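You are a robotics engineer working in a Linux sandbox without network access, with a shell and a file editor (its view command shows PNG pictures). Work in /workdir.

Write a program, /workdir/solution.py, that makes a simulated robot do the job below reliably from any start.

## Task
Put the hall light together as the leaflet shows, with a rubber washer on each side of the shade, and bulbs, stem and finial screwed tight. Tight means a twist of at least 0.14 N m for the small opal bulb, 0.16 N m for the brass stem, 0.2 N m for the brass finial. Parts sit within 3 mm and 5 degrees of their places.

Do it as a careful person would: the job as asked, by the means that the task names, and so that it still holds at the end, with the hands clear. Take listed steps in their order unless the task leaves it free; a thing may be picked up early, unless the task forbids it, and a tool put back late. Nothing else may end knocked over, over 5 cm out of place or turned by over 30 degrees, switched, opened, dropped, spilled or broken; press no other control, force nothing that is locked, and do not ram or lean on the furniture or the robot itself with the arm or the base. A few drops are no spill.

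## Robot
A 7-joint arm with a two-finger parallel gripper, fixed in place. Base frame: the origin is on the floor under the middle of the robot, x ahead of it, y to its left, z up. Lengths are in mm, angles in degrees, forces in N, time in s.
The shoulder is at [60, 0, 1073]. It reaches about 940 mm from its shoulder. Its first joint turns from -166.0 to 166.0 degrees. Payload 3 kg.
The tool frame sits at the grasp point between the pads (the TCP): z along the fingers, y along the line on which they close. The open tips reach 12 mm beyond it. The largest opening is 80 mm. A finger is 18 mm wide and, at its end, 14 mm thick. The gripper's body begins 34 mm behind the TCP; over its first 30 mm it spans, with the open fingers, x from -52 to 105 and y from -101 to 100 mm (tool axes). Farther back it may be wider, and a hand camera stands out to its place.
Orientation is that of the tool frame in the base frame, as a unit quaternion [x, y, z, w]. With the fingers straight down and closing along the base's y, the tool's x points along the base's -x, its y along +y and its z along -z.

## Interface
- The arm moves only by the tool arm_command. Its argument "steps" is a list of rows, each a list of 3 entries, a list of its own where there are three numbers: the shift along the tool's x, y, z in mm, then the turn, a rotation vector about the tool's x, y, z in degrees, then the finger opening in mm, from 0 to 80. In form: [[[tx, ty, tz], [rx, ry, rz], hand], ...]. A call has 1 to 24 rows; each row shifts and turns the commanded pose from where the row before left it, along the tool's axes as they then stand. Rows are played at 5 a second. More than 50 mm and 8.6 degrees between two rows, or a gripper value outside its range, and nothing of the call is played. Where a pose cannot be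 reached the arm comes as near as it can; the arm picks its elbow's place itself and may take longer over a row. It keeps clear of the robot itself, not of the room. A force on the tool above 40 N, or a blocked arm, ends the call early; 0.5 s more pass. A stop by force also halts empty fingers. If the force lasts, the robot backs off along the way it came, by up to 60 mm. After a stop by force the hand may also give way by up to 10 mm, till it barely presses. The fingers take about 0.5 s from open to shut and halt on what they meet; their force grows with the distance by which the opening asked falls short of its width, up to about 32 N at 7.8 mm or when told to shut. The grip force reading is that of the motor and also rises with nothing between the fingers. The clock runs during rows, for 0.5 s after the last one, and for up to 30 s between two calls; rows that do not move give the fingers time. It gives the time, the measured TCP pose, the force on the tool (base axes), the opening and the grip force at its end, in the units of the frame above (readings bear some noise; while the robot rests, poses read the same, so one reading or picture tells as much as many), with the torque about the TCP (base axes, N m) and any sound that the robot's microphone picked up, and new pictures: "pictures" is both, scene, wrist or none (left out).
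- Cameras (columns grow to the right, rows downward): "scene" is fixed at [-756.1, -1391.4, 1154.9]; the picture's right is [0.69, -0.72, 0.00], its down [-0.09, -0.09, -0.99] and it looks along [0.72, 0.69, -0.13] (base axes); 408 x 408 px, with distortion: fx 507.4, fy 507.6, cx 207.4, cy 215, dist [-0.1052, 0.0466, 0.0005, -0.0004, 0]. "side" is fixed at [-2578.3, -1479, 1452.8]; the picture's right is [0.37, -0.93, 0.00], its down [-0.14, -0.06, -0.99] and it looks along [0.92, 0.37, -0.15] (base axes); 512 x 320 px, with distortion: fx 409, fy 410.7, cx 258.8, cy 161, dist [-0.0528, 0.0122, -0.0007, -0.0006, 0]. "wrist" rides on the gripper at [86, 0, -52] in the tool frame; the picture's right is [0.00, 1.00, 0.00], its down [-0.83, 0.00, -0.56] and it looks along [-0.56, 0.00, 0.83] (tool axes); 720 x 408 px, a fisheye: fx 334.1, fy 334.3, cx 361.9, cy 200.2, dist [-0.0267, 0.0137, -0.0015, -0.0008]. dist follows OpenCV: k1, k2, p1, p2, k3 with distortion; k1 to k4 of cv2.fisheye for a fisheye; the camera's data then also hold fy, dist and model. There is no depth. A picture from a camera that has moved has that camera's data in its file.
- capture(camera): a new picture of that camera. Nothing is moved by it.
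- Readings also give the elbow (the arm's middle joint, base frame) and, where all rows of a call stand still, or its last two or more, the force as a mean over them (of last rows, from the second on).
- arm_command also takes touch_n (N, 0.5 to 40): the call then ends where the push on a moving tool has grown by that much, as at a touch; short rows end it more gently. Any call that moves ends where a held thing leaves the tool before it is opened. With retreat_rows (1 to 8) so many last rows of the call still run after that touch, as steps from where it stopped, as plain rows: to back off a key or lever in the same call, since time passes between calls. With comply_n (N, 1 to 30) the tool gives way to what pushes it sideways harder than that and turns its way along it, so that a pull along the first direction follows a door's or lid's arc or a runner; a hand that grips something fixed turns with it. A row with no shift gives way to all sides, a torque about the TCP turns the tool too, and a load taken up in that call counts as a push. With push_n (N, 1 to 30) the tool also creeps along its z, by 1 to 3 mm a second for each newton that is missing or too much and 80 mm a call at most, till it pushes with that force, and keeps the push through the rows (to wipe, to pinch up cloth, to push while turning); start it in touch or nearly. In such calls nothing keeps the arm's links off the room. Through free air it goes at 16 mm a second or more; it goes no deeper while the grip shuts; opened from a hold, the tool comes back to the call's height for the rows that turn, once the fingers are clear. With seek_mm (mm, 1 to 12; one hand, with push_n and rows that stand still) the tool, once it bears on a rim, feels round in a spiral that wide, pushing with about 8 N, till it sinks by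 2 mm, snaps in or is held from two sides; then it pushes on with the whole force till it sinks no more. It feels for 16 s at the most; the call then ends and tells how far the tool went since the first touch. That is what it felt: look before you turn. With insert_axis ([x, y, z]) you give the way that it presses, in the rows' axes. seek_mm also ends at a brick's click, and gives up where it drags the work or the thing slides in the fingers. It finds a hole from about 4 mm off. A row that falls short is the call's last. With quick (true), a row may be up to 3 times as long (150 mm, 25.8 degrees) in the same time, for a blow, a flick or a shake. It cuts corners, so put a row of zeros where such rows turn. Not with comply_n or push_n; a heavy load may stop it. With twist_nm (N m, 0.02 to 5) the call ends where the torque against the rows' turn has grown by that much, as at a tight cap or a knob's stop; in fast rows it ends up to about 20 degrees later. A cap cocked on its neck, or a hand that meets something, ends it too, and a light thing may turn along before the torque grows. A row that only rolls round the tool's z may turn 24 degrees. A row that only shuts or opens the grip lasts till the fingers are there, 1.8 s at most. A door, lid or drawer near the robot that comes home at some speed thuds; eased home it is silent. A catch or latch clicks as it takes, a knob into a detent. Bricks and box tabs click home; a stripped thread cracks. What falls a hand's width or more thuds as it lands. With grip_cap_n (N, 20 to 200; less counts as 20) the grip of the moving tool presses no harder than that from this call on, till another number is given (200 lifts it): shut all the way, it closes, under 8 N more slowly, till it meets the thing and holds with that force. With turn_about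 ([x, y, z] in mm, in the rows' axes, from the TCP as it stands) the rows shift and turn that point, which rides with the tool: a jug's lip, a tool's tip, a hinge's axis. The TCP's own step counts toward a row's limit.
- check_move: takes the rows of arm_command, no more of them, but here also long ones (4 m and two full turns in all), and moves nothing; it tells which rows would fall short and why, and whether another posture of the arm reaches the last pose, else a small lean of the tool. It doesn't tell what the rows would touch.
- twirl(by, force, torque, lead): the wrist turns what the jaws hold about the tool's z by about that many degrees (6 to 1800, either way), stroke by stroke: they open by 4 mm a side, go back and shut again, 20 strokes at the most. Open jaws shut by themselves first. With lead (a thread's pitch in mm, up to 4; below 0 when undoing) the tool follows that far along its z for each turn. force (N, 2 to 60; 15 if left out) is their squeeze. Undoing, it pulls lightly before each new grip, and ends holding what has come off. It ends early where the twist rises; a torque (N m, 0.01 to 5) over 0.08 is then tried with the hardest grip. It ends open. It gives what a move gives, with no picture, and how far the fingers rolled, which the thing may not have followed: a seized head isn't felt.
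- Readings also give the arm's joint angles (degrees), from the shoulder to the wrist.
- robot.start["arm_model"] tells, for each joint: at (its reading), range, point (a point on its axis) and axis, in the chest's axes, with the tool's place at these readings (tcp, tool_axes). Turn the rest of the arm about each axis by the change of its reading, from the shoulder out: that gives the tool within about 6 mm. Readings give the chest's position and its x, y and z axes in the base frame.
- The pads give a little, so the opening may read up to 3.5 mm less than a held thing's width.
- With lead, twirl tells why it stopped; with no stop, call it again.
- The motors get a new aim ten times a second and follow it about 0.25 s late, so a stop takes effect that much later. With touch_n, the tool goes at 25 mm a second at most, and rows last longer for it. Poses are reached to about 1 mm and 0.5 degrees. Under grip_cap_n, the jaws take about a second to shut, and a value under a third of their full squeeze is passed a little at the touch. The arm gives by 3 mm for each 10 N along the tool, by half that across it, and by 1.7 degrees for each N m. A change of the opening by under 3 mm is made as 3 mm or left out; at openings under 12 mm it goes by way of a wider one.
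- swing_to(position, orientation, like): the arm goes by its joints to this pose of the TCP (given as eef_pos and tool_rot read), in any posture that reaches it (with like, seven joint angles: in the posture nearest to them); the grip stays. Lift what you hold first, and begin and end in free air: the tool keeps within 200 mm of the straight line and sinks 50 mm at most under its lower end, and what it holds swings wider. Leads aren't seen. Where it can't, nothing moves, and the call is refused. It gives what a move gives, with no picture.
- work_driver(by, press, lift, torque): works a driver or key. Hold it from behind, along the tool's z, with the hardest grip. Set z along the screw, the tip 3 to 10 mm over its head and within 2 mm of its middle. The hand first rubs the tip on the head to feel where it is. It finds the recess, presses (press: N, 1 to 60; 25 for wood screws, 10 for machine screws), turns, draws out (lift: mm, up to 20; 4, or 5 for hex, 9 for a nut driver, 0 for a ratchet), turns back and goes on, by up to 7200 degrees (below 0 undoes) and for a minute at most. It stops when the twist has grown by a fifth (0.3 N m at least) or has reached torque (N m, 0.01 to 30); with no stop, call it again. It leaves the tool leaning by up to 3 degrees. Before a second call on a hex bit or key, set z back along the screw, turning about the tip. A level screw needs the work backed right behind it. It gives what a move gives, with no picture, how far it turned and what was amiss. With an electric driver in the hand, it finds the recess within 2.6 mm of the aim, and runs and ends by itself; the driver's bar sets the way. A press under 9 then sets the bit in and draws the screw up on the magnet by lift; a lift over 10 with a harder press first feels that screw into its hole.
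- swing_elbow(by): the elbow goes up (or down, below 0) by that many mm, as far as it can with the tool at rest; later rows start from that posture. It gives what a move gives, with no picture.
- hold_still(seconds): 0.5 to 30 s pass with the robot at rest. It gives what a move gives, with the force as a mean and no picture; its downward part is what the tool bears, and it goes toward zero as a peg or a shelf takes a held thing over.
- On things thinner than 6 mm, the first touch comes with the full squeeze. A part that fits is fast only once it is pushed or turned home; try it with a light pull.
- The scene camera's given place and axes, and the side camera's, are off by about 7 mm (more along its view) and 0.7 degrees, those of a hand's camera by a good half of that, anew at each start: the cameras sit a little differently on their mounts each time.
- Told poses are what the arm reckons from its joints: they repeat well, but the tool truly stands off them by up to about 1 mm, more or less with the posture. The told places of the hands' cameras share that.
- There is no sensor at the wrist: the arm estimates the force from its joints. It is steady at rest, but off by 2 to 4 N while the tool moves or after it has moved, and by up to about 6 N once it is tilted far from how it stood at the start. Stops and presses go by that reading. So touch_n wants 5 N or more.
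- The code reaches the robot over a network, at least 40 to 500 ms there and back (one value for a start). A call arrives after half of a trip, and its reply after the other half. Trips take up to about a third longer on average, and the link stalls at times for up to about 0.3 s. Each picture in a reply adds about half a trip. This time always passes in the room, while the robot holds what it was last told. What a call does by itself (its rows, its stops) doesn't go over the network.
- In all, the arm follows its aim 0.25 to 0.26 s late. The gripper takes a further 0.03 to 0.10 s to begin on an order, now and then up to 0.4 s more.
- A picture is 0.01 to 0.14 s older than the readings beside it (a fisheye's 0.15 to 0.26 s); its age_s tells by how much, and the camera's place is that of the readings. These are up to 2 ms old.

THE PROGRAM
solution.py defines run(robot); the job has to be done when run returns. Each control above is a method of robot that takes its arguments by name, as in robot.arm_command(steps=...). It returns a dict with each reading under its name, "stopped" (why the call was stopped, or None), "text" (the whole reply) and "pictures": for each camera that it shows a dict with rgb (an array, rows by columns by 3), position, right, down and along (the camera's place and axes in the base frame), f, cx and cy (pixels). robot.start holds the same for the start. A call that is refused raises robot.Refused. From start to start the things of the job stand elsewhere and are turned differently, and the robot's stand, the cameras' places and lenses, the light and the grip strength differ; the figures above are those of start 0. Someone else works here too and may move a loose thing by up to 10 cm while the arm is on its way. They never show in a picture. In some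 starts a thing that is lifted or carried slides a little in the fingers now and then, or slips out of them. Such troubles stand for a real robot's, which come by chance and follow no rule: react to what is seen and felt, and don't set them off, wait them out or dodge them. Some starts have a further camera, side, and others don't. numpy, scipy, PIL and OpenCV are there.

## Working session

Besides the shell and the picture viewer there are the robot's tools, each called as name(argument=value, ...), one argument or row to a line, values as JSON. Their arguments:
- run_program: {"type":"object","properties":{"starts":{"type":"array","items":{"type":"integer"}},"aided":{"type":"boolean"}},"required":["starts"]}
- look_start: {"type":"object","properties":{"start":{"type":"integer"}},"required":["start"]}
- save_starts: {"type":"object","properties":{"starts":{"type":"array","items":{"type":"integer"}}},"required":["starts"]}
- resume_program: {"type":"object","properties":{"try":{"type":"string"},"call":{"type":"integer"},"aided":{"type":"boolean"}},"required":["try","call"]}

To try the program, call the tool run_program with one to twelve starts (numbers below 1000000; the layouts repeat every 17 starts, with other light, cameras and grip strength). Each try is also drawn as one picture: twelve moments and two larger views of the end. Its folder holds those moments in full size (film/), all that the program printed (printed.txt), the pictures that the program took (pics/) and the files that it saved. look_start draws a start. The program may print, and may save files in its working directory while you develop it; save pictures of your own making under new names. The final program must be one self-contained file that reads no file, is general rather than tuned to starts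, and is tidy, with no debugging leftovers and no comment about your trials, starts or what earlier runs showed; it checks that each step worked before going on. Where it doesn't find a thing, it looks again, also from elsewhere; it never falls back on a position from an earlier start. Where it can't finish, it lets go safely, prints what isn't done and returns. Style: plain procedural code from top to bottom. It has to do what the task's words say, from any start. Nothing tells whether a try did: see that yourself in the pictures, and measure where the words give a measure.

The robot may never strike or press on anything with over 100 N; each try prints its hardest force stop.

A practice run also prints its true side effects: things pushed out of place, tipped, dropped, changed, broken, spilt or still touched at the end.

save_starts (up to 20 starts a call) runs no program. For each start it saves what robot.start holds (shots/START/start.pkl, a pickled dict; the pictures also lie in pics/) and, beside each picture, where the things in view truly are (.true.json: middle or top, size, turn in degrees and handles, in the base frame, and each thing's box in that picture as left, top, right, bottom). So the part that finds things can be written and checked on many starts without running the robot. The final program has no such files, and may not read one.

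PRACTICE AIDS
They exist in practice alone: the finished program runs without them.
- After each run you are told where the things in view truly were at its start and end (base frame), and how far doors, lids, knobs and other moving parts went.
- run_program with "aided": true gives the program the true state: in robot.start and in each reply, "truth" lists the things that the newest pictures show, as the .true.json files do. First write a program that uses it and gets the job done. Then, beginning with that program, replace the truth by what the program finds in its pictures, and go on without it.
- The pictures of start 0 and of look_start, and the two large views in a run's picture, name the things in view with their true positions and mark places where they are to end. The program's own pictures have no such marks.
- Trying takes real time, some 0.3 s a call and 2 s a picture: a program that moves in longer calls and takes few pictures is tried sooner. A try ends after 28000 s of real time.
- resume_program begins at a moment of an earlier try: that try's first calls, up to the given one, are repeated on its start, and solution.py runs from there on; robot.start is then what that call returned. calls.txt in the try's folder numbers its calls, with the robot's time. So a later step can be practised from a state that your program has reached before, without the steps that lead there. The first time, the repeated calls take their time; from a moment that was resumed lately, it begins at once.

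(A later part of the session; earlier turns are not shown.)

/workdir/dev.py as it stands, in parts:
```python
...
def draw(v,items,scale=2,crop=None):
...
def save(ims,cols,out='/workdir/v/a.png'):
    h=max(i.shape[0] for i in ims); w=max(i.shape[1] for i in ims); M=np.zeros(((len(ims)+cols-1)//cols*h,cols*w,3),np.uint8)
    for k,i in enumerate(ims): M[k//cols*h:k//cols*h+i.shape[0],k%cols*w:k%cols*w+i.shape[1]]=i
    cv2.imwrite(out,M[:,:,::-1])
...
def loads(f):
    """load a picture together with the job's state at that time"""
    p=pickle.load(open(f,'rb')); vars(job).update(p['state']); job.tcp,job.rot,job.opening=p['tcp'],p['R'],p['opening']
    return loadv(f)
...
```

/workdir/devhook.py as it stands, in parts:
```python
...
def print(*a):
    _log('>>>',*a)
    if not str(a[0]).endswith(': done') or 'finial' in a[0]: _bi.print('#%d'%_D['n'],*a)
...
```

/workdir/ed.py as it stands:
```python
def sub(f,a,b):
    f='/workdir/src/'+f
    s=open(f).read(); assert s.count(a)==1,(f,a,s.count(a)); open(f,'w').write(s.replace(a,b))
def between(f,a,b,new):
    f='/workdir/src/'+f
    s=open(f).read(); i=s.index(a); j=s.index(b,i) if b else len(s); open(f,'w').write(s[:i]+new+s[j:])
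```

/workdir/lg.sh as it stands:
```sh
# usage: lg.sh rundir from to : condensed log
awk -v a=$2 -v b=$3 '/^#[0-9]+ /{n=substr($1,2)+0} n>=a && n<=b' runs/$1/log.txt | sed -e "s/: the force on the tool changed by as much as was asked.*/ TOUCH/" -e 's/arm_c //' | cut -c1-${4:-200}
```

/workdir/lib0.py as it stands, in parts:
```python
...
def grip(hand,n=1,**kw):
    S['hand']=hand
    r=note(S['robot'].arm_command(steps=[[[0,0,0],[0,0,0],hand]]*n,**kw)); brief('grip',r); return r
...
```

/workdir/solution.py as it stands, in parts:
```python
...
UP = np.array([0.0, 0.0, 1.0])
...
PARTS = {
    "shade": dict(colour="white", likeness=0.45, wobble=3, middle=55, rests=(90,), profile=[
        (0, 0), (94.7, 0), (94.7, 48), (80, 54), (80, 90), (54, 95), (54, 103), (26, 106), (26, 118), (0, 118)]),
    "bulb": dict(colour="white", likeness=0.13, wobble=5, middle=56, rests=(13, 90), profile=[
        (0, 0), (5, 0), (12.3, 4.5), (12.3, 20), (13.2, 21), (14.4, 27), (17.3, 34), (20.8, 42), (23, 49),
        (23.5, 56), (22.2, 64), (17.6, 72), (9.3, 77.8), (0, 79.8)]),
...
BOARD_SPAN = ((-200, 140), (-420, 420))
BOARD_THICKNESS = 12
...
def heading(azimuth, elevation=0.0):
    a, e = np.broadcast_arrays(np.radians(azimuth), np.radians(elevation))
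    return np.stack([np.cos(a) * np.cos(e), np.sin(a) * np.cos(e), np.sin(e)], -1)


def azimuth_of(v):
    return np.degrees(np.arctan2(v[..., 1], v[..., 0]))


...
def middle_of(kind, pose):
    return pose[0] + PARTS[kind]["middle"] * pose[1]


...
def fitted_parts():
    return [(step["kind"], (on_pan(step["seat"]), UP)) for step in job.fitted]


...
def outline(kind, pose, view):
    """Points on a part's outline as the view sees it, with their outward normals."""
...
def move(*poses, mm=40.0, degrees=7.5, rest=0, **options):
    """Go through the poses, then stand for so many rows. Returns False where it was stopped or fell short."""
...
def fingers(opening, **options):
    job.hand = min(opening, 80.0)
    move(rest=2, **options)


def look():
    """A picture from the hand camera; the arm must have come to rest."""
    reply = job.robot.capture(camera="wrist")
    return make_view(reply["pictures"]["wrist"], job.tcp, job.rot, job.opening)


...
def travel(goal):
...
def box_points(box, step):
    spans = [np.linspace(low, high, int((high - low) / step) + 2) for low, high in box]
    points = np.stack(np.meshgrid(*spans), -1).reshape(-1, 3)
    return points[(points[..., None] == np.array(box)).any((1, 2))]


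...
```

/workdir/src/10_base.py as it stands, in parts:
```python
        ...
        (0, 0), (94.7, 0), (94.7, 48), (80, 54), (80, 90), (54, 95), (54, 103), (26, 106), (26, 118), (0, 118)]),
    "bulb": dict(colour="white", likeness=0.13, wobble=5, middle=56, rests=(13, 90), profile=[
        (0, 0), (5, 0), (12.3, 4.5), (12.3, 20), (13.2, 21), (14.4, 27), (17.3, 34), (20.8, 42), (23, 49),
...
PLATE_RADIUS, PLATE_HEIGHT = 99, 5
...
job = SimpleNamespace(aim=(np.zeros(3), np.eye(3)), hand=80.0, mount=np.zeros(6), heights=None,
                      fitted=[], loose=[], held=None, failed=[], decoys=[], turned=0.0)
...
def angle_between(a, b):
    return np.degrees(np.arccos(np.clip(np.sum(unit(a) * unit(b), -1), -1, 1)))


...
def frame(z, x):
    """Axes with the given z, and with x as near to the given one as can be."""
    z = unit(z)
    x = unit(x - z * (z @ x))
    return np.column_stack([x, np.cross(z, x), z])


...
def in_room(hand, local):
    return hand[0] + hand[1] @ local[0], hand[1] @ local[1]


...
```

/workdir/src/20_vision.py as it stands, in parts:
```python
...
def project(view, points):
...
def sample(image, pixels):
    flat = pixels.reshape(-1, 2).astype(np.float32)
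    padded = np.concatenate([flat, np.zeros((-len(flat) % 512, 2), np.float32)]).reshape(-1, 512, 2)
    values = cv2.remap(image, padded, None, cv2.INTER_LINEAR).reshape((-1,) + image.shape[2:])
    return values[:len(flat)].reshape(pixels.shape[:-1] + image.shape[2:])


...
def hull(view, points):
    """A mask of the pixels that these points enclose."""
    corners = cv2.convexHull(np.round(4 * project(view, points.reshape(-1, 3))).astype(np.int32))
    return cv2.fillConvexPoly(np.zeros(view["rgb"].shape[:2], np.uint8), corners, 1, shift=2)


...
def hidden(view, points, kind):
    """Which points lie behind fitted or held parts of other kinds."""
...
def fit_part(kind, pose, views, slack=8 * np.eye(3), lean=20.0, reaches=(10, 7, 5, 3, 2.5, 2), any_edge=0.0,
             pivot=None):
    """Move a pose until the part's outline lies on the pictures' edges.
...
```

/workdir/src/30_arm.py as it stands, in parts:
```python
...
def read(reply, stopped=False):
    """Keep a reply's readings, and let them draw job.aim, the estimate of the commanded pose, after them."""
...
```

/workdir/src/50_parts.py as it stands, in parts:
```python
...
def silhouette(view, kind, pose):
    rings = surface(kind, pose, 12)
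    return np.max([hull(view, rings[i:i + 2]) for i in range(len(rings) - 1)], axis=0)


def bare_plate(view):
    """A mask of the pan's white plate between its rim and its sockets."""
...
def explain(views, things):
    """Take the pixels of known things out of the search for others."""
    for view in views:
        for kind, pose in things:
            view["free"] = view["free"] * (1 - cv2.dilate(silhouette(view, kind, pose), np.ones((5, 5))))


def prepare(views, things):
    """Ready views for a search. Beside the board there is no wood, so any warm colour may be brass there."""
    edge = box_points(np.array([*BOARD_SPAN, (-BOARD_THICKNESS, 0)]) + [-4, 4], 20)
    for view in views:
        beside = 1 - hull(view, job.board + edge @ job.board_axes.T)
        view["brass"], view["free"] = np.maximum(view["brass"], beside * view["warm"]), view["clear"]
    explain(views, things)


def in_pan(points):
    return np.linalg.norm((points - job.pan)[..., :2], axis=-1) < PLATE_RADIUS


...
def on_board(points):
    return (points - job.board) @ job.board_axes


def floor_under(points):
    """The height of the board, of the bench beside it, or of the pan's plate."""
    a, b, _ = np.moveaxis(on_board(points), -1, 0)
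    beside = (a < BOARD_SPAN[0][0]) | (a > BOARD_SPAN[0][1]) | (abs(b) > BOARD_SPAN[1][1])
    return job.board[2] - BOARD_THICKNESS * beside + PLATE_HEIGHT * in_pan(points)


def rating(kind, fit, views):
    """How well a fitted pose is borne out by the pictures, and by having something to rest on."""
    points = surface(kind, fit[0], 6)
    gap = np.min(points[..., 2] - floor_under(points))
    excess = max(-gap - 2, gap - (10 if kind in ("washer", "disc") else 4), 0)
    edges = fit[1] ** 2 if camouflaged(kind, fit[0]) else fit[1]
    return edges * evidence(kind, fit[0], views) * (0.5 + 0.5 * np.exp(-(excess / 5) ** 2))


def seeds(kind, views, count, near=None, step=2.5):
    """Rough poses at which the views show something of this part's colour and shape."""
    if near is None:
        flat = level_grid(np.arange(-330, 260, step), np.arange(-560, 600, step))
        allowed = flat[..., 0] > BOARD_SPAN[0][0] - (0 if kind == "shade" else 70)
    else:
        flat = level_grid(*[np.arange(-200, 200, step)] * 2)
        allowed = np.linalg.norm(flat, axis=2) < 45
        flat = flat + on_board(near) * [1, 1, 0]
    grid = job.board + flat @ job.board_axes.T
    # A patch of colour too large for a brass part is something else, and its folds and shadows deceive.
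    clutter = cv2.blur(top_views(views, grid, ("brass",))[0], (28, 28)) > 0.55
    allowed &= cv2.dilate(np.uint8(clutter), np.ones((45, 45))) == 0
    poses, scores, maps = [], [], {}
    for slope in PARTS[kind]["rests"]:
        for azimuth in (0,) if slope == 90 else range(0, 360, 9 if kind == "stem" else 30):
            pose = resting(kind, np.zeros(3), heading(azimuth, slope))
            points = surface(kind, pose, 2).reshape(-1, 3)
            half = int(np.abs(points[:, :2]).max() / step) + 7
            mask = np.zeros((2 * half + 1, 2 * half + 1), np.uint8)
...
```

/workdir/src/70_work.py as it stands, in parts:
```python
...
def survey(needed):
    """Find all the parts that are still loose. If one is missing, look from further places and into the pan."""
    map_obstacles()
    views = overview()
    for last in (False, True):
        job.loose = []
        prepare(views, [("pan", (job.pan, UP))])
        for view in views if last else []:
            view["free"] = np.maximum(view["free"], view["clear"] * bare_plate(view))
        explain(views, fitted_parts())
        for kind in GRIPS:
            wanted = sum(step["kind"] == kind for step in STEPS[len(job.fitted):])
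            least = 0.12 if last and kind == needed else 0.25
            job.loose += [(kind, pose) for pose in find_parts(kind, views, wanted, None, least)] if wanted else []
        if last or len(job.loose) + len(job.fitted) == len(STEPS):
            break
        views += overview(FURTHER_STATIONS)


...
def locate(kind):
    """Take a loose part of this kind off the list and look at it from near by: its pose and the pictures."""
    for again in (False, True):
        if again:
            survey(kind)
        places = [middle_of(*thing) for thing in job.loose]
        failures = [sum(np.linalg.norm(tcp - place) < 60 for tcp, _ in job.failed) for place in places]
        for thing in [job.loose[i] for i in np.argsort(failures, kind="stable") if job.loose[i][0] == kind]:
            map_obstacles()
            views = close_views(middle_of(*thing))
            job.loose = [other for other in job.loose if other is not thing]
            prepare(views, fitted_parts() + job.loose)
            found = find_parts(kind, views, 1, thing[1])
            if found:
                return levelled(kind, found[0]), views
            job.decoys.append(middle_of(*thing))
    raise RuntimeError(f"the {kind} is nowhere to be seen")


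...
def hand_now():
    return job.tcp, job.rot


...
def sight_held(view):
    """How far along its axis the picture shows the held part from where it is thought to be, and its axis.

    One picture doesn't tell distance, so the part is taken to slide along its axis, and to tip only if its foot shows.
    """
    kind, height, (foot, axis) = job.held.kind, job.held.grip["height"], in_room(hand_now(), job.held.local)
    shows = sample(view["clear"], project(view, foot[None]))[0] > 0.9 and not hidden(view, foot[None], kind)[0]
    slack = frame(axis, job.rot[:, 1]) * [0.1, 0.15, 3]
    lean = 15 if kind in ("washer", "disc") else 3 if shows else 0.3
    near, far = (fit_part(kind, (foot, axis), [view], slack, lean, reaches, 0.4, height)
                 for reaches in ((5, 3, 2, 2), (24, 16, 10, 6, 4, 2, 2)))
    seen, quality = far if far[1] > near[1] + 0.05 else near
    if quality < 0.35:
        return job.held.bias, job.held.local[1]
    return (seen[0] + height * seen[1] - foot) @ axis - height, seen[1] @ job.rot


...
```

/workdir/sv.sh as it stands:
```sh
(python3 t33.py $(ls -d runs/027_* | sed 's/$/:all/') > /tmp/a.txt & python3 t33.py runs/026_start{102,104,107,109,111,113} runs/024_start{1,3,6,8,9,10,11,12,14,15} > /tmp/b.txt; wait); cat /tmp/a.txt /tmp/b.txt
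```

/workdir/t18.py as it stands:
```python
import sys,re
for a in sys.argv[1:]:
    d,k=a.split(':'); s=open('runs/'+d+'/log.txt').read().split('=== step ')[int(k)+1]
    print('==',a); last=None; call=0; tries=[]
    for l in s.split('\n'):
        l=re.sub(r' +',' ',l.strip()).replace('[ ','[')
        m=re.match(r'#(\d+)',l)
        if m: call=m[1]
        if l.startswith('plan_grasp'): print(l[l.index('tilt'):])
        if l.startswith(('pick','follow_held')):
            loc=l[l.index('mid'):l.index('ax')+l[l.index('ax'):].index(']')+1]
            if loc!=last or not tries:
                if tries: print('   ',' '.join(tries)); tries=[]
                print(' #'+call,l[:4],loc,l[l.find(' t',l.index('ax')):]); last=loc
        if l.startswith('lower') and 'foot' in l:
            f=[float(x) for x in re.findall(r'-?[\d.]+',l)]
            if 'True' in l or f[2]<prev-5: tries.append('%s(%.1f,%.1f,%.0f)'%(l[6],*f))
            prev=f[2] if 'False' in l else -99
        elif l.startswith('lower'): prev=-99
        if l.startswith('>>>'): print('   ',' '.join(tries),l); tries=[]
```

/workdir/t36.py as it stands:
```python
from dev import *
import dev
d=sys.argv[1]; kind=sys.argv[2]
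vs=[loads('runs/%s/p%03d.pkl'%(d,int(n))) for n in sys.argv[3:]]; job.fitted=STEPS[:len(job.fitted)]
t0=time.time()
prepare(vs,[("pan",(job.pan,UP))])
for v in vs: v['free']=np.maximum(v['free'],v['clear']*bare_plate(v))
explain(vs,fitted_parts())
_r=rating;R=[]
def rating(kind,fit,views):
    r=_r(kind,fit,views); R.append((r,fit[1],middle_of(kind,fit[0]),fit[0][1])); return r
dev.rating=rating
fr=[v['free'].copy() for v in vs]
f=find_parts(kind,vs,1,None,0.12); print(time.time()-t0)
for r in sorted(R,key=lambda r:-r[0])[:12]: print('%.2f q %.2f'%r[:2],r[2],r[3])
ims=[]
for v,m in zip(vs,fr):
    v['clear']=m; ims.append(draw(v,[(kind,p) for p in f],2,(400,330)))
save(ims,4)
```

```bash
cd /workdir && sed -i 's/"bulb": dict(colour="white", likeness=0.13/"bulb": dict(colour="white", likeness=0.45/' src/10_base.py && cat > t38.py <<'E'
from dev import *
import re
kind=sys.argv[1]
for d in sys.argv[2:]:
    L=open(d+'/log.txt').read().split('\n'); new=False; out=[]
    for i,l in enumerate(L):
        if l.strip().startswith('pick'): new=(' %s ['%kind in l)
        if 'sight_held' in l and new:
            new=False; n=int(re.match(r'#(\d+)',L[i-1])[1]); v=loads(d+'/p%03d.pkl'%n)
            h=job.held.grip['height']; foot,axis=in_room(hand_now(),job.held.local)
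            shows = sample(v["clear"], project(v, foot[None]))[0] > 0.9 and not hidden(v, foot[None], kind)[0]
            slack=frame(axis,job.rot[:,1])*[0.1,3,3]
            near,far=(fit_part(kind,(foot,axis),[v],slack,3 if shows else .3,r,0.4,h) for r in ((5,3,2,2),(24,16,10,6,4,2,2)))
            s,q=far if far[1]>near[1]+.05 else near
            sh=(s[0]+h*s[1]-foot-h*axis)@frame(axis,job.rot[:,1])
            out.append('#%d %s%s q%.2f/%s t%.1f %s|'%(n,'F' if s is far[0] else '',sh[1:].round(1),q,l.split()[-1],angle_between(s[1],axis),'S' if shows else ''))
    print(d[5:],*out,flush=True)
E
python3 t38.py bulb runs/030_* runs/027_* runs/026_*
```

```text
030_start200 #44 [1.7 0.1] q0.72/0.68 t3.0 S| #69 F[ 2.3 -0.9] q0.70/0.64 t1.1 S|
030_start201 #39 [1.7 2.5] q0.76/0.73 t1.3 S| #62 F[ 0.9 -1.1] q0.53/0.51 t1.9 S|
030_start208 #37 [0.1 0.1] q0.57/0.52 t0.5 S| #63 [-0.5 -1.7] q0.50/0.48 t0.5 S|
030_start209 #51 [-0.1 -1. ] q0.71/0.71 t1.6 S| #76 [ 1.5 -0.1] q0.76/0.74 t1.2 S|
030_start211 #63 [1. 0.] q0.77/0.75 t1.6 S| #87 [-0.9  0.3] q0.76/0.56 t0.6 S|
030_start212 #37 [-0.3 -0. ] q0.77/0.66 t1.9 S| #61 [-0.8  1.3] q0.62/0.64 t2.4 S|
030_start213 #38 [ 0.2 -0.3] q0.73/0.78 t1.2 S| #61 [ 0.1 -0.1] q0.66/0.39 t2.1 S|
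030_start214 #38 F[ 8.6 -8.7] q0.19/0.00 t0.4 S| #128 [-0.1  0.9] q0.50/0.47 t0.7 S|
030_start215 #38 [ 0.9 -1. ] q0.67/0.69 t1.5 S| #62 [1.2 2. ] q0.74/0.75 t1.2 S|
030_start216 #36 [-0.2  1.6] q0.69/0.67 t0.7 S| #74 [ 1.4 -0.9] q0.58/0.57 t1.3 S|
030_start217 #40 [0.1 0.5] q0.72/0.72 t1.1 S| #65 [ 0.2 -0.4] q0.66/0.61 t1.5 S|
030_start218 #37 [1.6 2.2] q0.68/0.68 t0.4 S| #66 [ 0.7 -1. ] q0.53/0.56 t1.1 S|
027_start112 #37 [-0.3 -0.5] q0.62/0.48 t1.8 S| #62 [-0.1  1.6] q0.55/0.51 t0.8 S|
027_start200 #69 F[ 1.7 -3.1] q0.69/0.64 t2.4 S| #95 F[ 2.3 -0.8] q0.73/0.64 t1.1 S|
027_start201 #37 [ 0.6 -0. ] q0.75/0.74 t0.9 S| #63 F[ 0.3 -1. ] q0.54/0.55 t2.9 S|
027_start202 #37 [-0.7 -0.5] q0.74/0.73 t1.1 S| #62 [ 1.3 -0.3] q0.51/0.56 t0.9 S|
027_start203 #36 [ 0.8 -1. ] q0.69/0.69 t1.1 S| #60 [ 0.4 -1.1] q0.65/0.64 t1.8 S|
027_start204 #36 [-0.6  1.4] q0.70/0.51 t0.7 S| #62 [0.8 0.6] q0.66/0.36 t1.0 S|
027_start205 #36 [-0.2  0. ] q0.68/0.67 t2.1 S| #62 [-0.   2.7] q0.53/0.52 t0.3 S|
027_start206 #38 [-0.7 -0.2] q0.67/0.64 t3.1 S| #79 [-0.4 -0.6] q0.62/0.61 t1.1 S|
027_start207 #36 [ 1.1 -0.5] q0.67/0.69 t0.3 S| #61 [ 0.3 -1.3] q0.74/0.70 t1.8 S|
027_start208 #37 [ 0.2 -0.6] q0.53/0.50 t0.5 S| #64 [-0.4 -2.1] q0.52/0.49 t0.7 S|
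027_start209 #49 [ 0.1 -0.6] q0.73/0.74 t1.3 S| #76 [1.  0.1] q0.80/0.73 t2.4 S|
027_start210 #37 [ 0.6 -0.7] q0.69/0.70 t0.9 S| #76 [0.4 0.2] q0.66/0.65 t2.0 S|
026_start102 #36 [0.2 0.4] q0.65/0.64 t0.4 S| #63 [-0.  1.] q0.78/0.79 t1.0 S|
026_start103 #36 [ 0.2 -0.5] q0.77/0.77 t1.1 S| #62 [ 0.3 -0.2] q0.74/0.71 t0.4 S|
026_start104 #38 [ 2.2 -0.6] q0.68/0.71 t0.7 S| #75 [ 0.4 -0.5] q0.57/0.60 t0.9 S|
026_start105 #36 [ 0.4 -1.3] q0.71/0.73 t0.7 S| #61 [1.  0.4] q0.70/0.48 t0.2 S|
026_start106 #39 [0.1 0.8] q0.77/0.79 t0.7 S| #64 [1.2 0.5] q0.65/0.32 t0.5 S|
026_start107 #50 [ 0.6 -1.2] q0.64/0.67 t0.9 S| #75 [ 1.1 -0.6] q0.71/0.73 t1.2 S|
026_start108 #39 [ 0.8 -0.4] q0.81/0.82 t1.5 S| #78 [0.6 1. ] q0.68/0.69 t1.4 S|
026_start109 #37 [ 0.2 -0.8] q0.67/0.68 t0.8 S| #61 [0.  2.8] q0.41/0.40 t1.2 S|
026_start110 #37 [-0.4 -0.1] q0.61/0.60 t0.4 S| #61 [0.4 0.4] q0.80/0.78 t1.6 S|
026_start111 #38 [0.4 0.7] q0.82/0.83 t1.6 S| #61 [-0.2  0.1] q0.53/0.54 t2.1 S|
026_start112
026_start113 #38 [-0.2 -0.6] q0.63/0.61 t1.3 S| #63 [0.3 0.1] q0.79/0.82 t1.4 S|
```

```bash
cd /workdir && sh lg.sh 030_start212 78 94 150 | grep -v "^#.*J \[" ; python3 t18.py 026_start110:2; python3 - <<'E'
from dev import *
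ims=[]
for d,n in (('030_start212',85),('030_start212',87)):
    try: v=loads('runs/%s/p%03d.pkl'%(d,n))
    except Exception: v=loads('runs/%s/p%03d.pkl'%(d,n-1))
    ims.append(draw(v,[(job.held.kind,in_room(hand_now(),job.held.local))],1))
save(ims,2)
E
```

```text
#78 picture 
    find_parts stem [575.1 572.3 763.4] t84
    plan_grasp [593.3 518.6 776.9] tilt 15 grip (126, 24) fits True
#80 picture 
    lower False 
    pick local mid [-22.9   0.   16.2] ax [ 53.5   0.  -20.5] stem [575.3 572.5 763.5] t84
#84 picture 
    sight_held slide 0.0 ax [ 53.5   0.  -20.5] q 0.00
    follow_held local mid [-22.9   0.   16.2] ax [ 53.5   0.  -20.5] stem [537.6 367.9 921.7] t0
#86 picture 
    sight_held slide 0.0 ax [ 53.5   0.  -20.5] q 0.00
    follow_held local mid [-22.9   0.   16.2] ax [ 53.5   0.  -20.5] stem [538.7 369.2 861.7] t0
    fit_pan [538.5 368.7 751.2] yaw 0.1 q 0.92
    lower False foot [ 0.3  0.2 25.2]
    lower True foot [ 0.9 -0.4 14.4]
#92 picture 
    seen_at 12.2 q 0.77 ev 0.78 stem [537.9 370.8 834.4] t2
    lower False 
== 026_start110:2
tilt 15 grip (126, 24) fits True
 #85 pick mid [-23.6 0. 16.8] ax [53.5 -0. -20.5]  t84 ERR [-0.5 -0.2 0.5] t-0
 #87 foll mid [-23.6 0. 16.8] ax [53.5 -0. -20.5]  t0 ERR [0.2 -0.4 -0.1] t0
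 #89 foll mid [-23.6 0. 16.8] ax [53.5 -0. -20.5]  t0 ERR [-0. -0.3 -1. ] t0
    T(0.7,0.7,13) >>> stem: done
```

View /workdir/v/a.png

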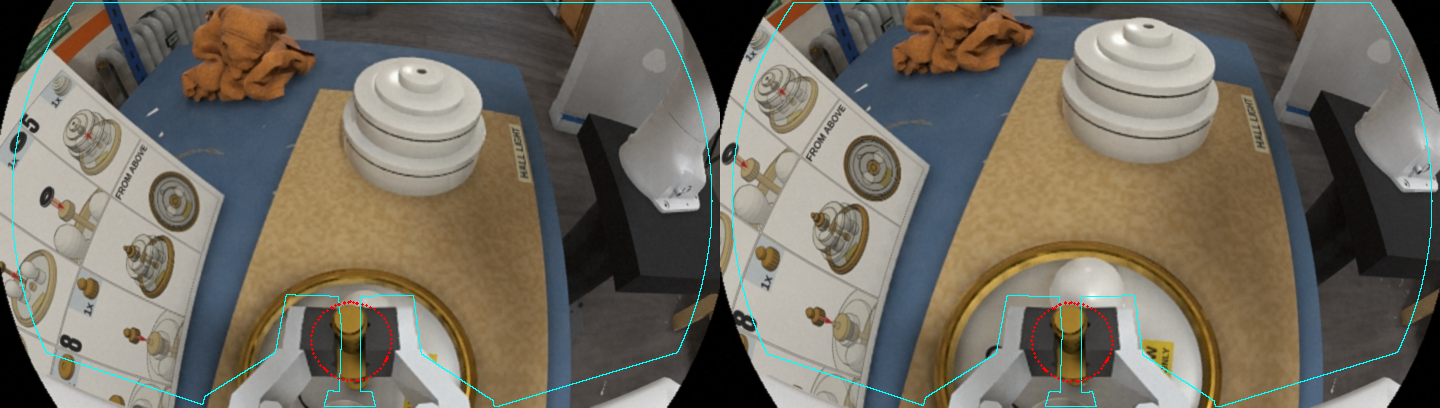

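```bash
cd /workdir && python3 - <<'E'
from ed import *
sub('70_work.py','''    if quality < 0.35:
        return job.held.bias''','''    # The fingers may hide a stem's whole outline.
    if quality < 0.2 and kind != "stem":
        raise RuntimeError(f"the {kind} has shifted in the fingers")
    if quality < 0.35:
        return job.held.bias''')
between('50_parts.py','def prepare(','def in_pan(','''def prepare(views, things, inside=False):
    """Ready views for a search; with inside, also of the pan's plate or of the shade that covers it.

    Beside the board there is no wood, so any warm colour may be brass there.
    """
    edge = box_points(np.array([*BOARD_SPAN, (-BOARD_THICKNESS, 0)]) + [-4, 4], 20)
    for view in views:
        beside = 1 - hull(view, job.board + edge @ job.board_axes.T)
        view["brass"], view["free"] = np.maximum(view["brass"], beside * view["warm"]), view["clear"]
    explain(views, things)
    if inside:
        shade = dict(fitted_parts()).get("shade")
        for view in views:
            bare = silhouette(view, "shade", shade) if shade else bare_plate(view)
            view["free"] = np.maximum(view["free"], view["clear"] * bare)
        explain(views, [thing for thing in fitted_parts() if not shade or PARTS[thing[0]]["colour"] != "white"])


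''')
sub('70_work.py','''        prepare(views, [("pan", (job.pan, UP))])
        for view in views if last else []:
            view["free"] = np.maximum(view["free"], view["clear"] * bare_plate(view))
        explain(views, fitted_parts())
''','''        prepare(views, [("pan", (job.pan, UP))] + fitted_parts(), inside=last)
''')
sub('70_work.py','''            prepare(views, fitted_parts() + job.loose)
''','''            prepare(views, fitted_parts() + job.loose, inside=in_pan(middle_of(*thing)))
''')
between('50_parts.py','def floor_under(','def rating(','''def floor_under(points):
    """The height of the board, of the bench beside it, of the pan's plate or of the shade that covers it."""
    a, b, _ = np.moveaxis(on_board(points), -1, 0)
    beside = (a < BOARD_SPAN[0][0]) | (a > BOARD_SPAN[0][1]) | (abs(b) > BOARD_SPAN[1][1])
    floor = job.board[2] - BOARD_THICKNESS * beside + PLATE_HEIGHT * in_pan(points)
    shade = dict(fitted_parts()).get("shade")
    if shade:
        r, h = np.array(PARTS["shade"]["profile"][:1:-1], float).T
        out = np.linalg.norm((points - shade[0])[..., :2], axis=-1)
        floor = np.where(out < r[-1], shade[0][2] + np.interp(out, r + 1e-4 * np.arange(len(r)), h), floor)
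    return floor


''')
sub('50_parts.py','''    grid = job.board + flat @ job.board_axes.T
    # A patch''','''    grid = job.board + flat @ job.board_axes.T
    grid[..., 2] = np.maximum(floor_under(grid), job.board[2])
    # A patch''')
E
cat > sabotage.py <<'E'


# ---- practice only: drop parts over the pan on purpose
_S=dict(rng=None,todo=None)
_pick=pick
def pick(step):
    fits=_pick(step)
    if _S['rng'] is None:
        _S['rng']=np.random.default_rng(int(job.robot.start['pictures']['wrist']['f']*1000)+SEED)
        _S['todo']=set(PLANS[_S['rng'].integers(len(PLANS))])
    k=len(job.fitted)
    if k in _S['todo']:
        _S['todo'].discard(k); g=_S['rng']
        mid=middle_of(job.held.kind,in_room(hand_now(),job.held.local))
        az=azimuth_of(mid-job.pan)+g.uniform(-50,50); rho=g.uniform(45,95)
        z={0:75,1:85,2:125,3:130}.get(k,150)
        tgt=job.pan+rho*heading(az)+z*UP
        travel((job.tcp+tgt-mid,job.rot))
        print('SABOTAGE drop',job.held.kind,(tgt-job.pan).round())
        fingers(job.opening+14); move(rest=4); fingers(0); look()
        raise RuntimeError('dropped')
    return fits
E
cat > bs.sh <<'E'
cd /workdir; (cat src/[1-8]*.py devhook.py; echo "SEED=$1; PLANS=$2"; cat sabotage.py) > solution.py; python3 -m py_compile solution.py
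E
sh bs.sh 1 "[(0,5,7),(1,6),(2,7),(3,6)]"; python3 t36.py 030_start214 bulb 179 181 183 185 187 189 191 193 195 198 | head -8; bash sv.sh | cut -c1-150 | grep -E "OFF|MISS|\(|Error" ; wc -l /tmp/a.txt /tmp/b.txt
```

```text
7.019744157791138
0.47 q 0.68 [615.29 335.01 781.14] [ 0.72 -0.66  0.21]
0.33 q 0.58 [615.69 335.05 781.39] [ 0.97 -0.18  0.15]
0.30 q 0.59 [614.43 334.39 781.64] [-0.77 -0.5   0.4 ]
0.25 q 0.56 [613.68 335.82 781.78] [-0.86  0.35  0.37]
0.23 q 0.52 [613.45 335.08 781.75] [-0.94 -0.04  0.34]
0.22 q 0.65 [615.03 334.5  781.57] [ 0.22 -0.84  0.5 ]
0.22 q 0.47 [615.37 335.62 781.71] [0.52 0.84 0.17]
027_start112 0 5 9s sh 0.96 bu 0.85 bu 0.74 (0.21) st 0.82 (0.20) di 0.77 (0.16) fi 0.77 wa 0.73 wa 0.71 (0.28)
027_start200 0 5 9s sh 0.78 bu 0.85 bu 0.83 (0.20) st 0.76 (0.29) di 0.71 fi 0.75 wa 0.68 wa 0.65
027_start200 1 5 9s sh 0.78 bu 0.90 bu 0.82 (0.19) st 0.74 (0.29) di 0.72 fi 0.75 wa 0.68 MISS washer
027_start200 2 5 4s sh 0.78 st 0.78 (0.30) di 0.74 fi 0.76 wa 0.67 wa 0.64
027_start200 3 5 4s sh 0.78 st 0.67 (0.29) di 0.76 fi 0.75 wa 0.66 wa 0.63
027_start201 0 5 8s sh 0.80 bu 0.73 bu 0.68 (0.20) st 0.59 (0.19) di 0.74 fi 0.81 wa 0.68 wa 0.65
027_start201 1 5 4s sh 0.79 st 0.72 (0.27) di 0.73 fi 0.86 wa 0.68 wa 0.66
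027_start201 2 5 1s fi 0.72 OFF882 [869.  89. 754.]
027_start201 3 5 1s fi 0.73 OFF999 [869.  90. 753.]
027_start201 4 5 1s fi 0.72 OFF889 [869.  91. 752.]
027_start201 5 5 1s fi 0.76 OFF999 [869.  89. 754.]
027_start201 6 5 1s fi 0.69 OFF890 [871.  91. 750.]
027_start201 7 5 1s fi 0.76 OFF886 [869.  89. 753.]
027_start201 8 5 1s fi 0.71 OFF999 [870.  90. 752.]
027_start201 9 5 1s fi 0.65 OFF887 [870.  91. 752.]
027_start201 10 5 1s fi 0.76 OFF887 [869.  90. 754.]
027_start202 0 5 8s sh 0.83 bu 0.85 bu 0.83 (0.24) st 0.82 (0.19) di 0.78 fi 0.81 wa 0.75 wa 0.73
027_start203 0 5 7s sh 0.87 bu 0.85 bu 0.83 (0.28) st 0.71 (0.22) di 0.78 fi 0.77 (0.24) wa 0.72 wa 0.69
027_start204 0 5 8s sh 0.80 bu 0.84 bu 0.77 (0.25) st 0.78 (0.17) di 0.75 fi 0.61 wa 0.72 wa 0.69
027_start205 0 5 8s sh 0.97 bu 0.89 bu 0.76 (0.25) st 0.76 (0.23) di 0.76 (0.16) fi 0.73 wa 0.72 wa 0.67
027_start206 0 5 8s sh 0.86 bu 0.82 bu 0.68 (0.21) st 0.72 (0.26) di 0.74 fi 0.87 wa 0.73 wa 0.71
027_start207 0 5 8s sh 0.85 bu 0.73 bu 0.60 (0.23) st 0.87 (0.25) di 0.75 fi 0.81 (0.17) wa 0.67 wa 0.66
027_start207 1 5 2s sh 0.86 di 0.74 (0.17) fi 0.86 (0.18) wa 0.61
027_start208 0 5 8s sh 0.94 bu 0.89 bu 0.84 st 0.76 di 0.80 (0.16) fi 0.81 wa 0.68 wa 0.67
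027_start208 1 5 2s sh 0.94 di 0.76 (0.16) fi 0.76 wa 0.68 wa 0.63
027_start208 2 5 2s sh 0.95 di 0.72 (0.15) fi 0.80 wa 0.65 wa 0.63
027_start208 3 5 2s di 0.76 (0.16) fi 0.83 wa 0.74
027_start208 4 5 2s di 0.81 (0.16) fi 0.80 wa 0.76
027_start208 5 5 2s di 0.78 (0.15) fi 0.80 wa 0.73
027_start209 0 5 7s sh 0.88 bu 0.82 bu 0.75 (0.19) st 0.81 di 0.73 fi 0.78 wa 0.68 wa 0.65
027_start210 0 5 7s sh 0.89 bu 0.92 bu 0.70 (0.18) st 0.72 (0.24) di 0.74 fi 0.83 wa 0.73 wa 0.72
026_start102 0 5 9s sh 0.81 bu 0.86 bu 0.74 (0.18) st 0.81 (0.18) di 0.76 fi 0.67 wa 0.74 wa 0.72
026_start104 0 5 9s sh 0.86 bu 0.81 bu 0.70 (0.16) st 0.73 (0.24) di 0.76 fi 0.87 wa 0.71 wa 0.68
026_start107 0 5 9s sh 0.89 bu 0.82 bu 0.79 (0.18) st 0.84 (0.19) di 0.71 fi 0.87 wa 0.69 wa 0.67
026_start109 0 5 9s sh 0.83 bu 0.85 bu 0.74 (0.16) st 0.88 (0.39) di 0.79 fi 0.84 wa 0.72 wa 0.44
026_start111 0 5 8s sh 0.78 bu 0.90 bu 0.83 (0.16) st 0.70 (0.22) di 0.77 fi 0.83 wa 0.70 wa 0.67
026_start113 0 5 8s sh 0.90 bu 0.82 bu 0.75 (0.18) st 0.64 (0.18) di 0.77 fi 0.45 wa 0.67 wa 0.62 (0.19)
024_start1 0 5 8s sh 0.96 bu 0.89 bu 0.74 (0.23) st 0.72 (0.20) di 0.77 (0.16) fi 0.71 wa 0.73 wa 0.70
024_start3 0 5 8s sh 0.90 bu 0.79 bu 0.64 (0.19) st 0.93 (0.28) di 0.76 (0.15) fi 0.86 wa 0.73 wa 0.71
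024_start6 0 5 8s sh 0.90 bu 0.92 bu 0.70 (0.23) st 0.76 (0.29) di 0.76 fi 0.88 wa 0.75 wa 0.73
024_start8 0 5 8s sh 0.85 bu 0.82 bu 0.82 (0.23) st 0.66 di 0.79 fi 0.83 wa 0.72 wa 0.69 (0.16)
024_start9 0 5 8s sh 0.81 bu 0.87 bu 0.81 (0.17) st 0.69 (0.24) di 0.74 (0.16) fi 0.75 wa 0.69 wa 0.66
024_start10 0 5 7s sh 0.95 bu 0.84 bu 0.74 (0.21) st 0.75 di 0.78 (0.15) fi 0.77 wa 0.74 wa 0.71
024_start11 0 5 8s sh 0.90 bu 0.79 bu 0.75 (0.22) st 0.71 (0.27) di 0.77 fi 0.49 wa 0.73 wa 0.71 (0.21)
024_start12 0 5 8s sh 0.83 bu 0.81 bu 0.79 OFF7 [571. 680. 766.] (0.20) st 0.74 di 0.77 fi 0.79 wa 0.68 wa 0.65
024_start14 0 5 8s sh 0.83 bu 0.73 bu 0.68 (0.26) st 0.58 (0.19) di 0.76 (0.16) fi 0.86 wa 0.72 wa 0.70
024_start15 0 5 8s sh 0.81 bu 0.88 bu 0.84 (0.23) st 0.84 (0.21) di 0.80 fi 0.85 wa 0.75 wa 0.74
  35 /tmp/a.txt
  16 /tmp/b.txt
  51 total
```

run_program(
  starts=[301,302,303,304,305,306,307,308],
  aided=true,
)

```text
start 301: the program ran to its end; ended at 1079 s after 326 calls; force stops 0; side effects: none; picture: runs/031_start301/film.png
truly, at the start (base frame, mm): rubber shade washer middle [510.0, 410.0, 762.0], turned -90.0 degrees; stepped glass shade middle [552.0, -93.0, 811.0], turned -29.0 degrees; rubber shade washer middle [510.0, 480.0, 762.0], turned -90.0 degrees; brass trim disc middle [610.0, 495.0, 765.0], turned -90.0 degrees; small opal bulb middle [376.0, 205.0, 772.0], turned 80.0 degrees; small opal bulb middle [567.0, 682.0, 760.0], turned 59.0 degrees; brass stem middle [357.0, 318.0, 761.0], turned 143.0 degrees; brass finial middle [406.0, 563.0, 768.0], turned -46.0 degrees; hall light pan middle [540.0, 220.0, 769.0], turned -90.0 degrees; hall light board middle [510.0, 220.0, 763.0], turned -90.0 degrees
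truly, at the end (base frame, mm): stepped glass shade middle [539.0, 218.0, 819.0], turned -22.0 degrees; brass trim disc middle [541.0, 218.0, 887.0], turned 57.0 degrees; small opal bulb middle [540.0, 264.0, 804.0], turned 102.0 degrees; small opal bulb middle [539.0, 174.0, 804.0], turned 167.0 degrees; brass stem middle [540.0, 219.0, 833.0], turned -85.0 degrees; brass finial middle [406.0, 563.0, 768.0], turned -46.0 degrees; hall light pan middle [540.0, 219.0, 769.0], turned -90.0 degrees; hall light board middle [510.0, 220.0, 763.0], turned -90.0 degrees; hall light leaflet middle [841.0, 189.0, 873.0], turned -100.0 degrees
#60 SABOTAGE drop bulb [64. 46. 85.]
#64 right bulb: dropped
#227 SABOTAGE drop disc [-33.  53. 150.]
#231 trim disc: dropped
#281 trim disc: the pan can't be made out
#303 trim disc: the pan can't be made out
#323 trim disc: the pan can't be made out
#323 Stopped: the trim disc could not be fitted. Not done: trim disc, finial.

start 302: the program ran to its end; ended at 1208 s after 411 calls; force stops 0; side effects: none; picture: runs/031_start302/film.png
truly, at the start (base frame, mm): rubber shade washer middle [610.0, 460.0, 762.0], turned -90.0 degrees; stepped glass shade middle [661.0, -76.0, 811.0], turned 30.0 degrees; rubber shade washer middle [610.0, 530.0, 762.0], turned -90.0 degrees; brass trim disc middle [710.0, 545.0, 765.0], turned -90.0 degrees; small opal bulb middle [445.0, 381.0, 770.0], turned -163.0 degrees; small opal bulb middle [533.0, 603.0, 772.0], turned 153.0 degrees; brass stem middle [687.0, 477.0, 764.0], turned -81.0 degrees; brass finial middle [499.0, 514.0, 768.0], turned -128.0 degrees; hall light board middle [610.0, 270.0, 763.0], turned -90.0 degrees; hall light pan middle [640.0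, 270.0, 769.0], turned -90.0 degrees
truly, at the end (base frame, mm): rubber shade washer middle [616.0, 457.0, 765.0], turned -123.0 degrees; stepped glass shade middle [638.0, 270.0, 819.0], turned 23.0 degrees; brass trim disc middle [710.0, 545.0, 765.0], turned -90.0 degrees; small opal bulb middle [639.0, 225.0, 804.0], turned -1.0 degrees; small opal bulb middle [639.0, 315.0, 804.0], turned -93.0 degrees; brass stem middle [639.0, 270.0, 833.0], turned -104.0 degrees; brass finial middle [499.0, 514.0, 768.0], turned -128.0 degrees; hall light pan middle [639.0, 270.0, 769.0], turned -90.0 degrees; hall light board middle [610.0, 270.0, 763.0], turned -90.0 degrees
#61 SABOTAGE drop bulb [-18.  77.  85.]
#65 right bulb: dropped
#238 upper washer: the washer is nowhere to be seen
#296 upper washer: the washer is nowhere to be seen
#355 upper washer: the washer is nowhere to be seen
#408 upper washer: the washer is nowhere to be seen
#408 Stopped: the upper washer could not be fitted. Not done: upper washer, trim disc, finial.

start 303: the program ran to its end; ended at 1071 s after 308 calls; force stops 1, the hardest at 40 N; side effects: none; picture: runs/031_start303/film.png
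truly, at the start (base frame, mm): rubber shade washer middle [651.0, -71.0, 762.0], turned -135.0 degrees; stepped glass shade middle [301.0, -450.0, 811.0], turned 81.0 degrees; rubber shade washer middle [700.0, -21.0, 762.0], turned -135.0 degrees; brass trim disc middle [781.0, -81.0, 765.0], turned -135.0 degrees; small opal bulb middle [500.0, -4.0, 772.0], turned -31.0 degrees; small opal bulb middle [640.0, 60.0, 792.0], turned -135.0 degrees; brass stem middle [459.0, -36.0, 758.0], turned 67.0 degrees; brass finial middle [819.0, 81.0, 768.0], turned -37.0 degrees; hall light board middle [516.0, -205.0, 763.0], turned -135.0 degrees; hall light pan middle [537.0, -226.0, 769.0], turned -135.0 degrees
truly, at the end (base frame, mm): stepped glass shade middle [535.0, -224.0, 819.0], turned 85.0 degrees; brass trim disc middle [534.0, -224.0, 887.0], turned 10.0 degrees; small opal bulb middle [503.0, -256.0, 804.0], turned -109.0 degrees; small opal bulb middle [567.0, -193.0, 804.0], turned -134.0 degrees; brass finial middle [535.0, -224.0, 909.0], turned -44.0 degrees; hall light pan middle [535.0, -224.0, 769.0], turned -136.0 degrees; hall light board middle [516.0, -205.0, 763.0], turned -135.0 degrees; hall light leaflet middle [777.0, -414.0, 873.0], turned -130.0 degrees
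truly, parts that move: white move-in carton left bottom flap turns from 90 (shut) to 0 (open) degrees: 0 at the start, 0 to 0 on the way, 0 at the end; white move-in carton left wall turns from 90 (shut) to 0 (open) degrees: 2 at the start, 2 to 2 on the way, 2 at the end; white move-in carton front top flap turns from 90 (shut) to 0 (open) degrees: 0 at the start, 0 to 0 on the way, 0 at the end; white move-in carton left top flap turns from 90 (shut) to 0 (open) degrees: 0 at the start, 0 to 0 on the way, 0 at the end
#60 right bulb: the arm was stopped on its way (stopped in row 5: the force on the tool passed its limit at 40 N (the readings are from after the stop); the commanded pose is now the measured one)
#235 SABOTAGE drop disc [ 15.  61. 150.]
#239 trim disc: dropped
#307 finial: done

start 304: the program ran to its end; ended at 1359 s after 512 calls; force stops 0; side effects: none; picture: runs/031_start304/film.png
truly, at the start (base frame, mm): rubber shade washer middle [510.0, 510.0, 762.0], turned -90.0 degrees; stepped glass shade middle [517.0, -21.0, 811.0], turned -22.0 degrees; rubber shade washer middle [510.0, 580.0, 762.0], turned -90.0 degrees; brass trim disc middle [610.0, 595.0, 765.0], turned -90.0 degrees; small opal bulb middle [379.0, 384.0, 772.0], turned -51.0 degrees; small opal bulb middle [489.0, 749.0, 768.0], turned 126.0 degrees; brass stem middle [336.0, 504.0, 756.0], turned -143.0 degrees; brass finial middle [420.0, 708.0, 768.0], turned 33.0 degrees; hall light board middle [510.0, 320.0, 763.0], turned -90.0 degrees; hall light pan middle [540.0, 320.0, 769.0], turned -90.0 degrees
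truly, at the end (base frame, mm): stepped glass shade middle [540.0, 319.0, 819.0], turned -24.0 degrees; brass trim disc middle [540.0, 319.0, 887.0], turned 12.0 degrees; small opal bulb middle [541.0, 274.0, 804.0], turned 143.0 degrees; small opal bulb middle [541.0, 364.0, 804.0], turned -29.0 degrees; brass finial middle [541.0, 319.0, 909.0], turned 101.0 degrees; hall light pan middle [541.0, 319.0, 769.0], turned -90.0 degrees; hall light board middle [510.0, 320.0, 763.0], turned -90.0 degrees; hall light leaflet middle [820.0, 295.0, 873.0], turned -91.0 degrees
#73 SABOTAGE drop bulb [-20.  77.  85.]
#77 right bulb: dropped
#237 stem: the stem does not go into its place
#355 SABOTAGE drop disc [-33.  53. 150.]
#359 trim disc: dropped
#384 trim disc: the arm was stopped on its way (stopped in row 5: the held thing left the tool; the commanded pose is now the measured one)
#409 trim disc: the arm was stopped on its way (stopped in row 4: the held thing left the tool; the commanded pose is now the measured one)
#455 finial: the arm was stopped on its way (stopped in row 5: the held thing left the tool; the commanded pose is now the measured one)
#511 finial: done

start 305: the program ran to its end; ended at 1046 s after 434 calls; force stops 1, the hardest at 44 N; side effects: none; picture: runs/031_start305/film.png
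truly, at the start (base frame, mm): rubber shade washer middle [510.0, 460.0, 762.0], turned -90.0 degrees; stepped glass shade middle [572.0, -40.0, 811.0], turned 86.0 degrees; rubber shade washer middle [510.0, 530.0, 762.0], turned -90.0 degrees; brass trim disc middle [610.0, 545.0, 765.0], turned -90.0 degrees; small opal bulb middle [363.0, 380.0, 772.0], turned -66.0 degrees; small opal bulb middle [404.0, 635.0, 772.0], turned 178.0 degrees; brass stem middle [439.0, 452.0, 764.0], turned -55.0 degrees; brass finial middle [506.0, 714.0, 756.0], turned -23.0 degrees
truly, at the end (base frame, mm): stepped glass shade middle [540.0, 270.0, 819.0], turned 85.0 degrees; brass trim disc middle [539.0, 271.0, 887.0], turned -176.0 degrees; small opal bulb middle [540.0, 315.0, 804.0], turned -58.0 degrees; small opal bulb middle [540.0, 225.0, 804.0], turned -58.0 degrees; brass stem middle [540.0, 270.0, 833.0], turned -56.0 degrees; brass finial middle [506.0, 714.0, 756.0], turned -23.0 degrees; hall light pan middle [540.0, 270.0, 769.0], turned -90.0 degrees; hall light board middle [510.0, 270.0, 763.0], turned -90.0 degrees; hall light leaflet middle [820.0, 278.0, 873.0], turned -86.0 degrees
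truly, parts that move: white move-in carton left bottom flap turns from 90 (shut) to 0 (open) degrees: 0 at the start, 0 to 0 on the way, 0 at the end; white move-in carton left wall turns from 90 (shut) to 0 (open) degrees: 2 at the start, 2 to 2 on the way, 2 at the end; white move-in carton front top flap turns from 90 (shut) to 0 (open) degrees: 0 at the start, 0 to 0 on the way, 0 at the end; white move-in carton left top flap turns from 90 (shut) to 0 (open) degrees: 0 at the start, 0 to 0 on the way, 0 at the end
#97 right bulb: the arm was stopped on its way (stopped in row 16: the force on the tool passed its limit at 44 N (the readings are from after the stop); the commanded pose is now the measured one)
#332 SABOTAGE drop disc [-32.  53. 150.]
#336 trim disc: dropped
#387 trim disc: the pan can't be made out
#409 trim disc: the pan can't be made out
#431 trim disc: the pan can't be made out
#431 Stopped: the trim disc could not be fitted. Not done: trim disc, finial.

start 306: the program ran to its end; ended at 1121 s after 395 calls; force stops 0; side effects: none; picture: runs/031_start306/film.png
truly, at the start (base frame, mm): rubber shade washer middle [686.0, -35.0, 762.0], turned -135.0 degrees; stepped glass shade middle [331.0, -424.0, 811.0], turned -15.0 degrees; rubber shade washer middle [735.0, 14.0, 762.0], turned -135.0 degrees; brass trim disc middle [817.0, -46.0, 765.0], turned -135.0 degrees; small opal bulb middle [522.0, 9.0, 772.0], turned 58.0 degrees; small opal bulb middle [715.0, 139.0, 771.0], turned 104.0 degrees; brass stem middle [755.0, -137.0, 764.0], turned -71.0 degrees; brass finial middle [622.0, 74.0, 768.0], turned 98.0 degrees; hall light board middle [552.0, -170.0, 763.0], turned -135.0 degrees; hall light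 pan middle [573.0, -191.0, 769.0], turned -135.0 degrees
truly, at the end (base frame, mm): stepped glass shade middle [573.0, -190.0, 819.0], turned -16.0 degrees; rubber shade washer middle [573.0, -190.0, 880.0], turned -5.0 degrees; brass trim disc middle [585.0, -70.0, 771.0], turned -171.0 degrees; small opal bulb middle [604.0, -159.0, 804.0], turned 55.0 degrees; small opal bulb middle [541.0, -223.0, 804.0], turned -119.0 degrees; brass stem middle [572.0, -191.0, 833.0], turned -123.0 degrees; brass finial middle [622.0, 74.0, 768.0], turned 98.0 degrees; hall light pan middle [572.0, -191.0, 769.0], turned -135.0 degrees; hall light board middle [552.0, -170.0, 763.0], turned -135.0 degrees
#59 SABOTAGE drop bulb [76. 21. 85.]
#63 right bulb: dropped
#238 SABOTAGE drop disc [ 15.  61. 150.]
#242 trim disc: dropped
#292 trim disc: the disc is nowhere to be seen
#341 trim disc: the disc is nowhere to be seen
#392 trim disc: the disc is nowhere to be seen
#392 Stopped: the trim disc could not be fitted. Not done: trim disc, finial.

start 307: the program ran to its end; ended at 890 s after 302 calls; force stops 0; side effects: none; picture: runs/031_start307/film.png
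truly, at the start (base frame, mm): rubber shade washer middle [560.0, 410.0, 762.0], turned -90.0 degrees; stepped glass shade middle [511.0, -47.0, 811.0], turned 150.0 degrees; rubber shade washer middle [560.0, 480.0, 762.0], turned -90.0 degrees; brass trim disc middle [660.0, 495.0, 765.0], turned -90.0 degrees; small opal bulb middle [404.0, 322.0, 771.0], turned -175.0 degrees; small opal bulb middle [510.0, 622.0, 772.0], turned -58.0 degrees; brass stem middle [400.0, 385.0, 758.0], turned 162.0 degrees; brass finial middle [662.0, 596.0, 768.0], turned -161.0 degrees; hall light board middle [560.0, 220.0, 763.0], turned -90.0 degrees; hall light pan middle [590.0, 220.0, 769.0], turned -90.0 degrees
truly, at the end (base frame, mm): stepped glass shade middle [590.0, 220.0, 819.0], turned 150.0 degrees; brass trim disc middle [589.0, 219.0, 887.0], turned -114.0 degrees; small opal bulb middle [590.0, 265.0, 804.0], turned -70.0 degrees; brass stem middle [590.0, 220.0, 833.0], turned -96.0 degrees; brass finial middle [662.0, 596.0, 768.0], turned -161.0 degrees; hall light pan middle [590.0, 220.0, 769.0], turned -90.0 degrees; hall light board middle [560.0, 220.0, 763.0], turned -90.0 degrees; hall light leaflet middle [881.0, 141.0, 873.0], turned -90.0 degrees
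#59 right bulb: the arm was stopped on its way (stopped in row 4: the held thing left the tool; the commanded pose is now the measured one)
#204 SABOTAGE drop disc [-32.  53. 150.]
#208 trim disc: dropped
#257 trim disc: the pan can't be made out
#279 trim disc: the pan can't be made out
#299 trim disc: the pan can't be made out
#299 Stopped: the trim disc could not be fitted. Not done: trim disc, finial.

start 308: the program ran to its end; ended at 1075 s after 305 calls; force stops 0; side effects: none; picture: runs/031_start308/film.png
truly, at the start (base frame, mm): rubber shade washer middle [660.0, 460.0, 762.0], turned -90.0 degrees; stepped glass shade middle [665.0, -48.0, 811.0], turned -147.0 degrees; rubber shade washer middle [660.0, 530.0, 762.0], turned -90.0 degrees; brass trim disc middle [760.0, 545.0, 765.0], turned -90.0 degrees; small opal bulb middle [510.0, 439.0, 772.0], turned -69.0 degrees; small opal bulb middle [635.0, 676.0, 772.0], turned -14.0 degrees; brass stem middle [590.0, 457.0, 764.0], turned -14.0 degrees; brass finial middle [566.0, 602.0, 768.0], turned 104.0 degrees; hall light board middle [660.0, 270.0, 763.0], turned -90.0 degrees; hall light pan middle [690.0, 270.0, 769.0], turned -90.0 degrees
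truly, at the end (base frame, mm): rubber shade washer middle [689.0, 270.0, 872.0], turned -70.0 degrees; stepped glass shade middle [688.0, 269.0, 819.0], turned -149.0 degrees; brass trim disc middle [688.0, 270.0, 887.0], turned 164.0 degrees; small opal bulb middle [688.0, 315.0, 804.0], turned -78.0 degrees; small opal bulb middle [689.0, 225.0, 804.0], turned -124.0 degrees; brass stem middle [689.0, 270.0, 833.0], turned -56.0 degrees; brass finial middle [689.0, 270.0, 909.0], turned 47.0 degrees; hall light pan middle [689.0, 270.0, 769.0], turned -90.0 degrees; hall light board middle [660.0, 270.0, 763.0], turned -90.0 degrees; hall light leaflet middle [999.0, 267.0, 873.0], turned -93.0 degrees
truly, parts that move: white move-in carton left bottom flap turns from 90 (shut) to 0 (open) degrees: 0 at the start, 0 to 0 on the way, 0 at the end; white move-in carton left wall turns from 90 (shut) to 0 (open) degrees: 2 at the start, 2 to 2 on the way, 2 at the end; white move-in carton left top flap turns from 90 (shut) to 0 (open) degrees: 0 at the start, 0 to 0 on the way, 0 at the end; white move-in carton front top flap turns from 90 (shut) to 0 (open) degrees: 0 at the start, 0 to 0 on the way, 0 at the end
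#65 SABOTAGE drop bulb [51. 61. 85.]
#69 right bulb: dropped
#240 trim disc: the arm was stopped on its way (stopped in row 6: the held thing left the tool; the commanded pose is now the measured one)
#304 finial: done
```

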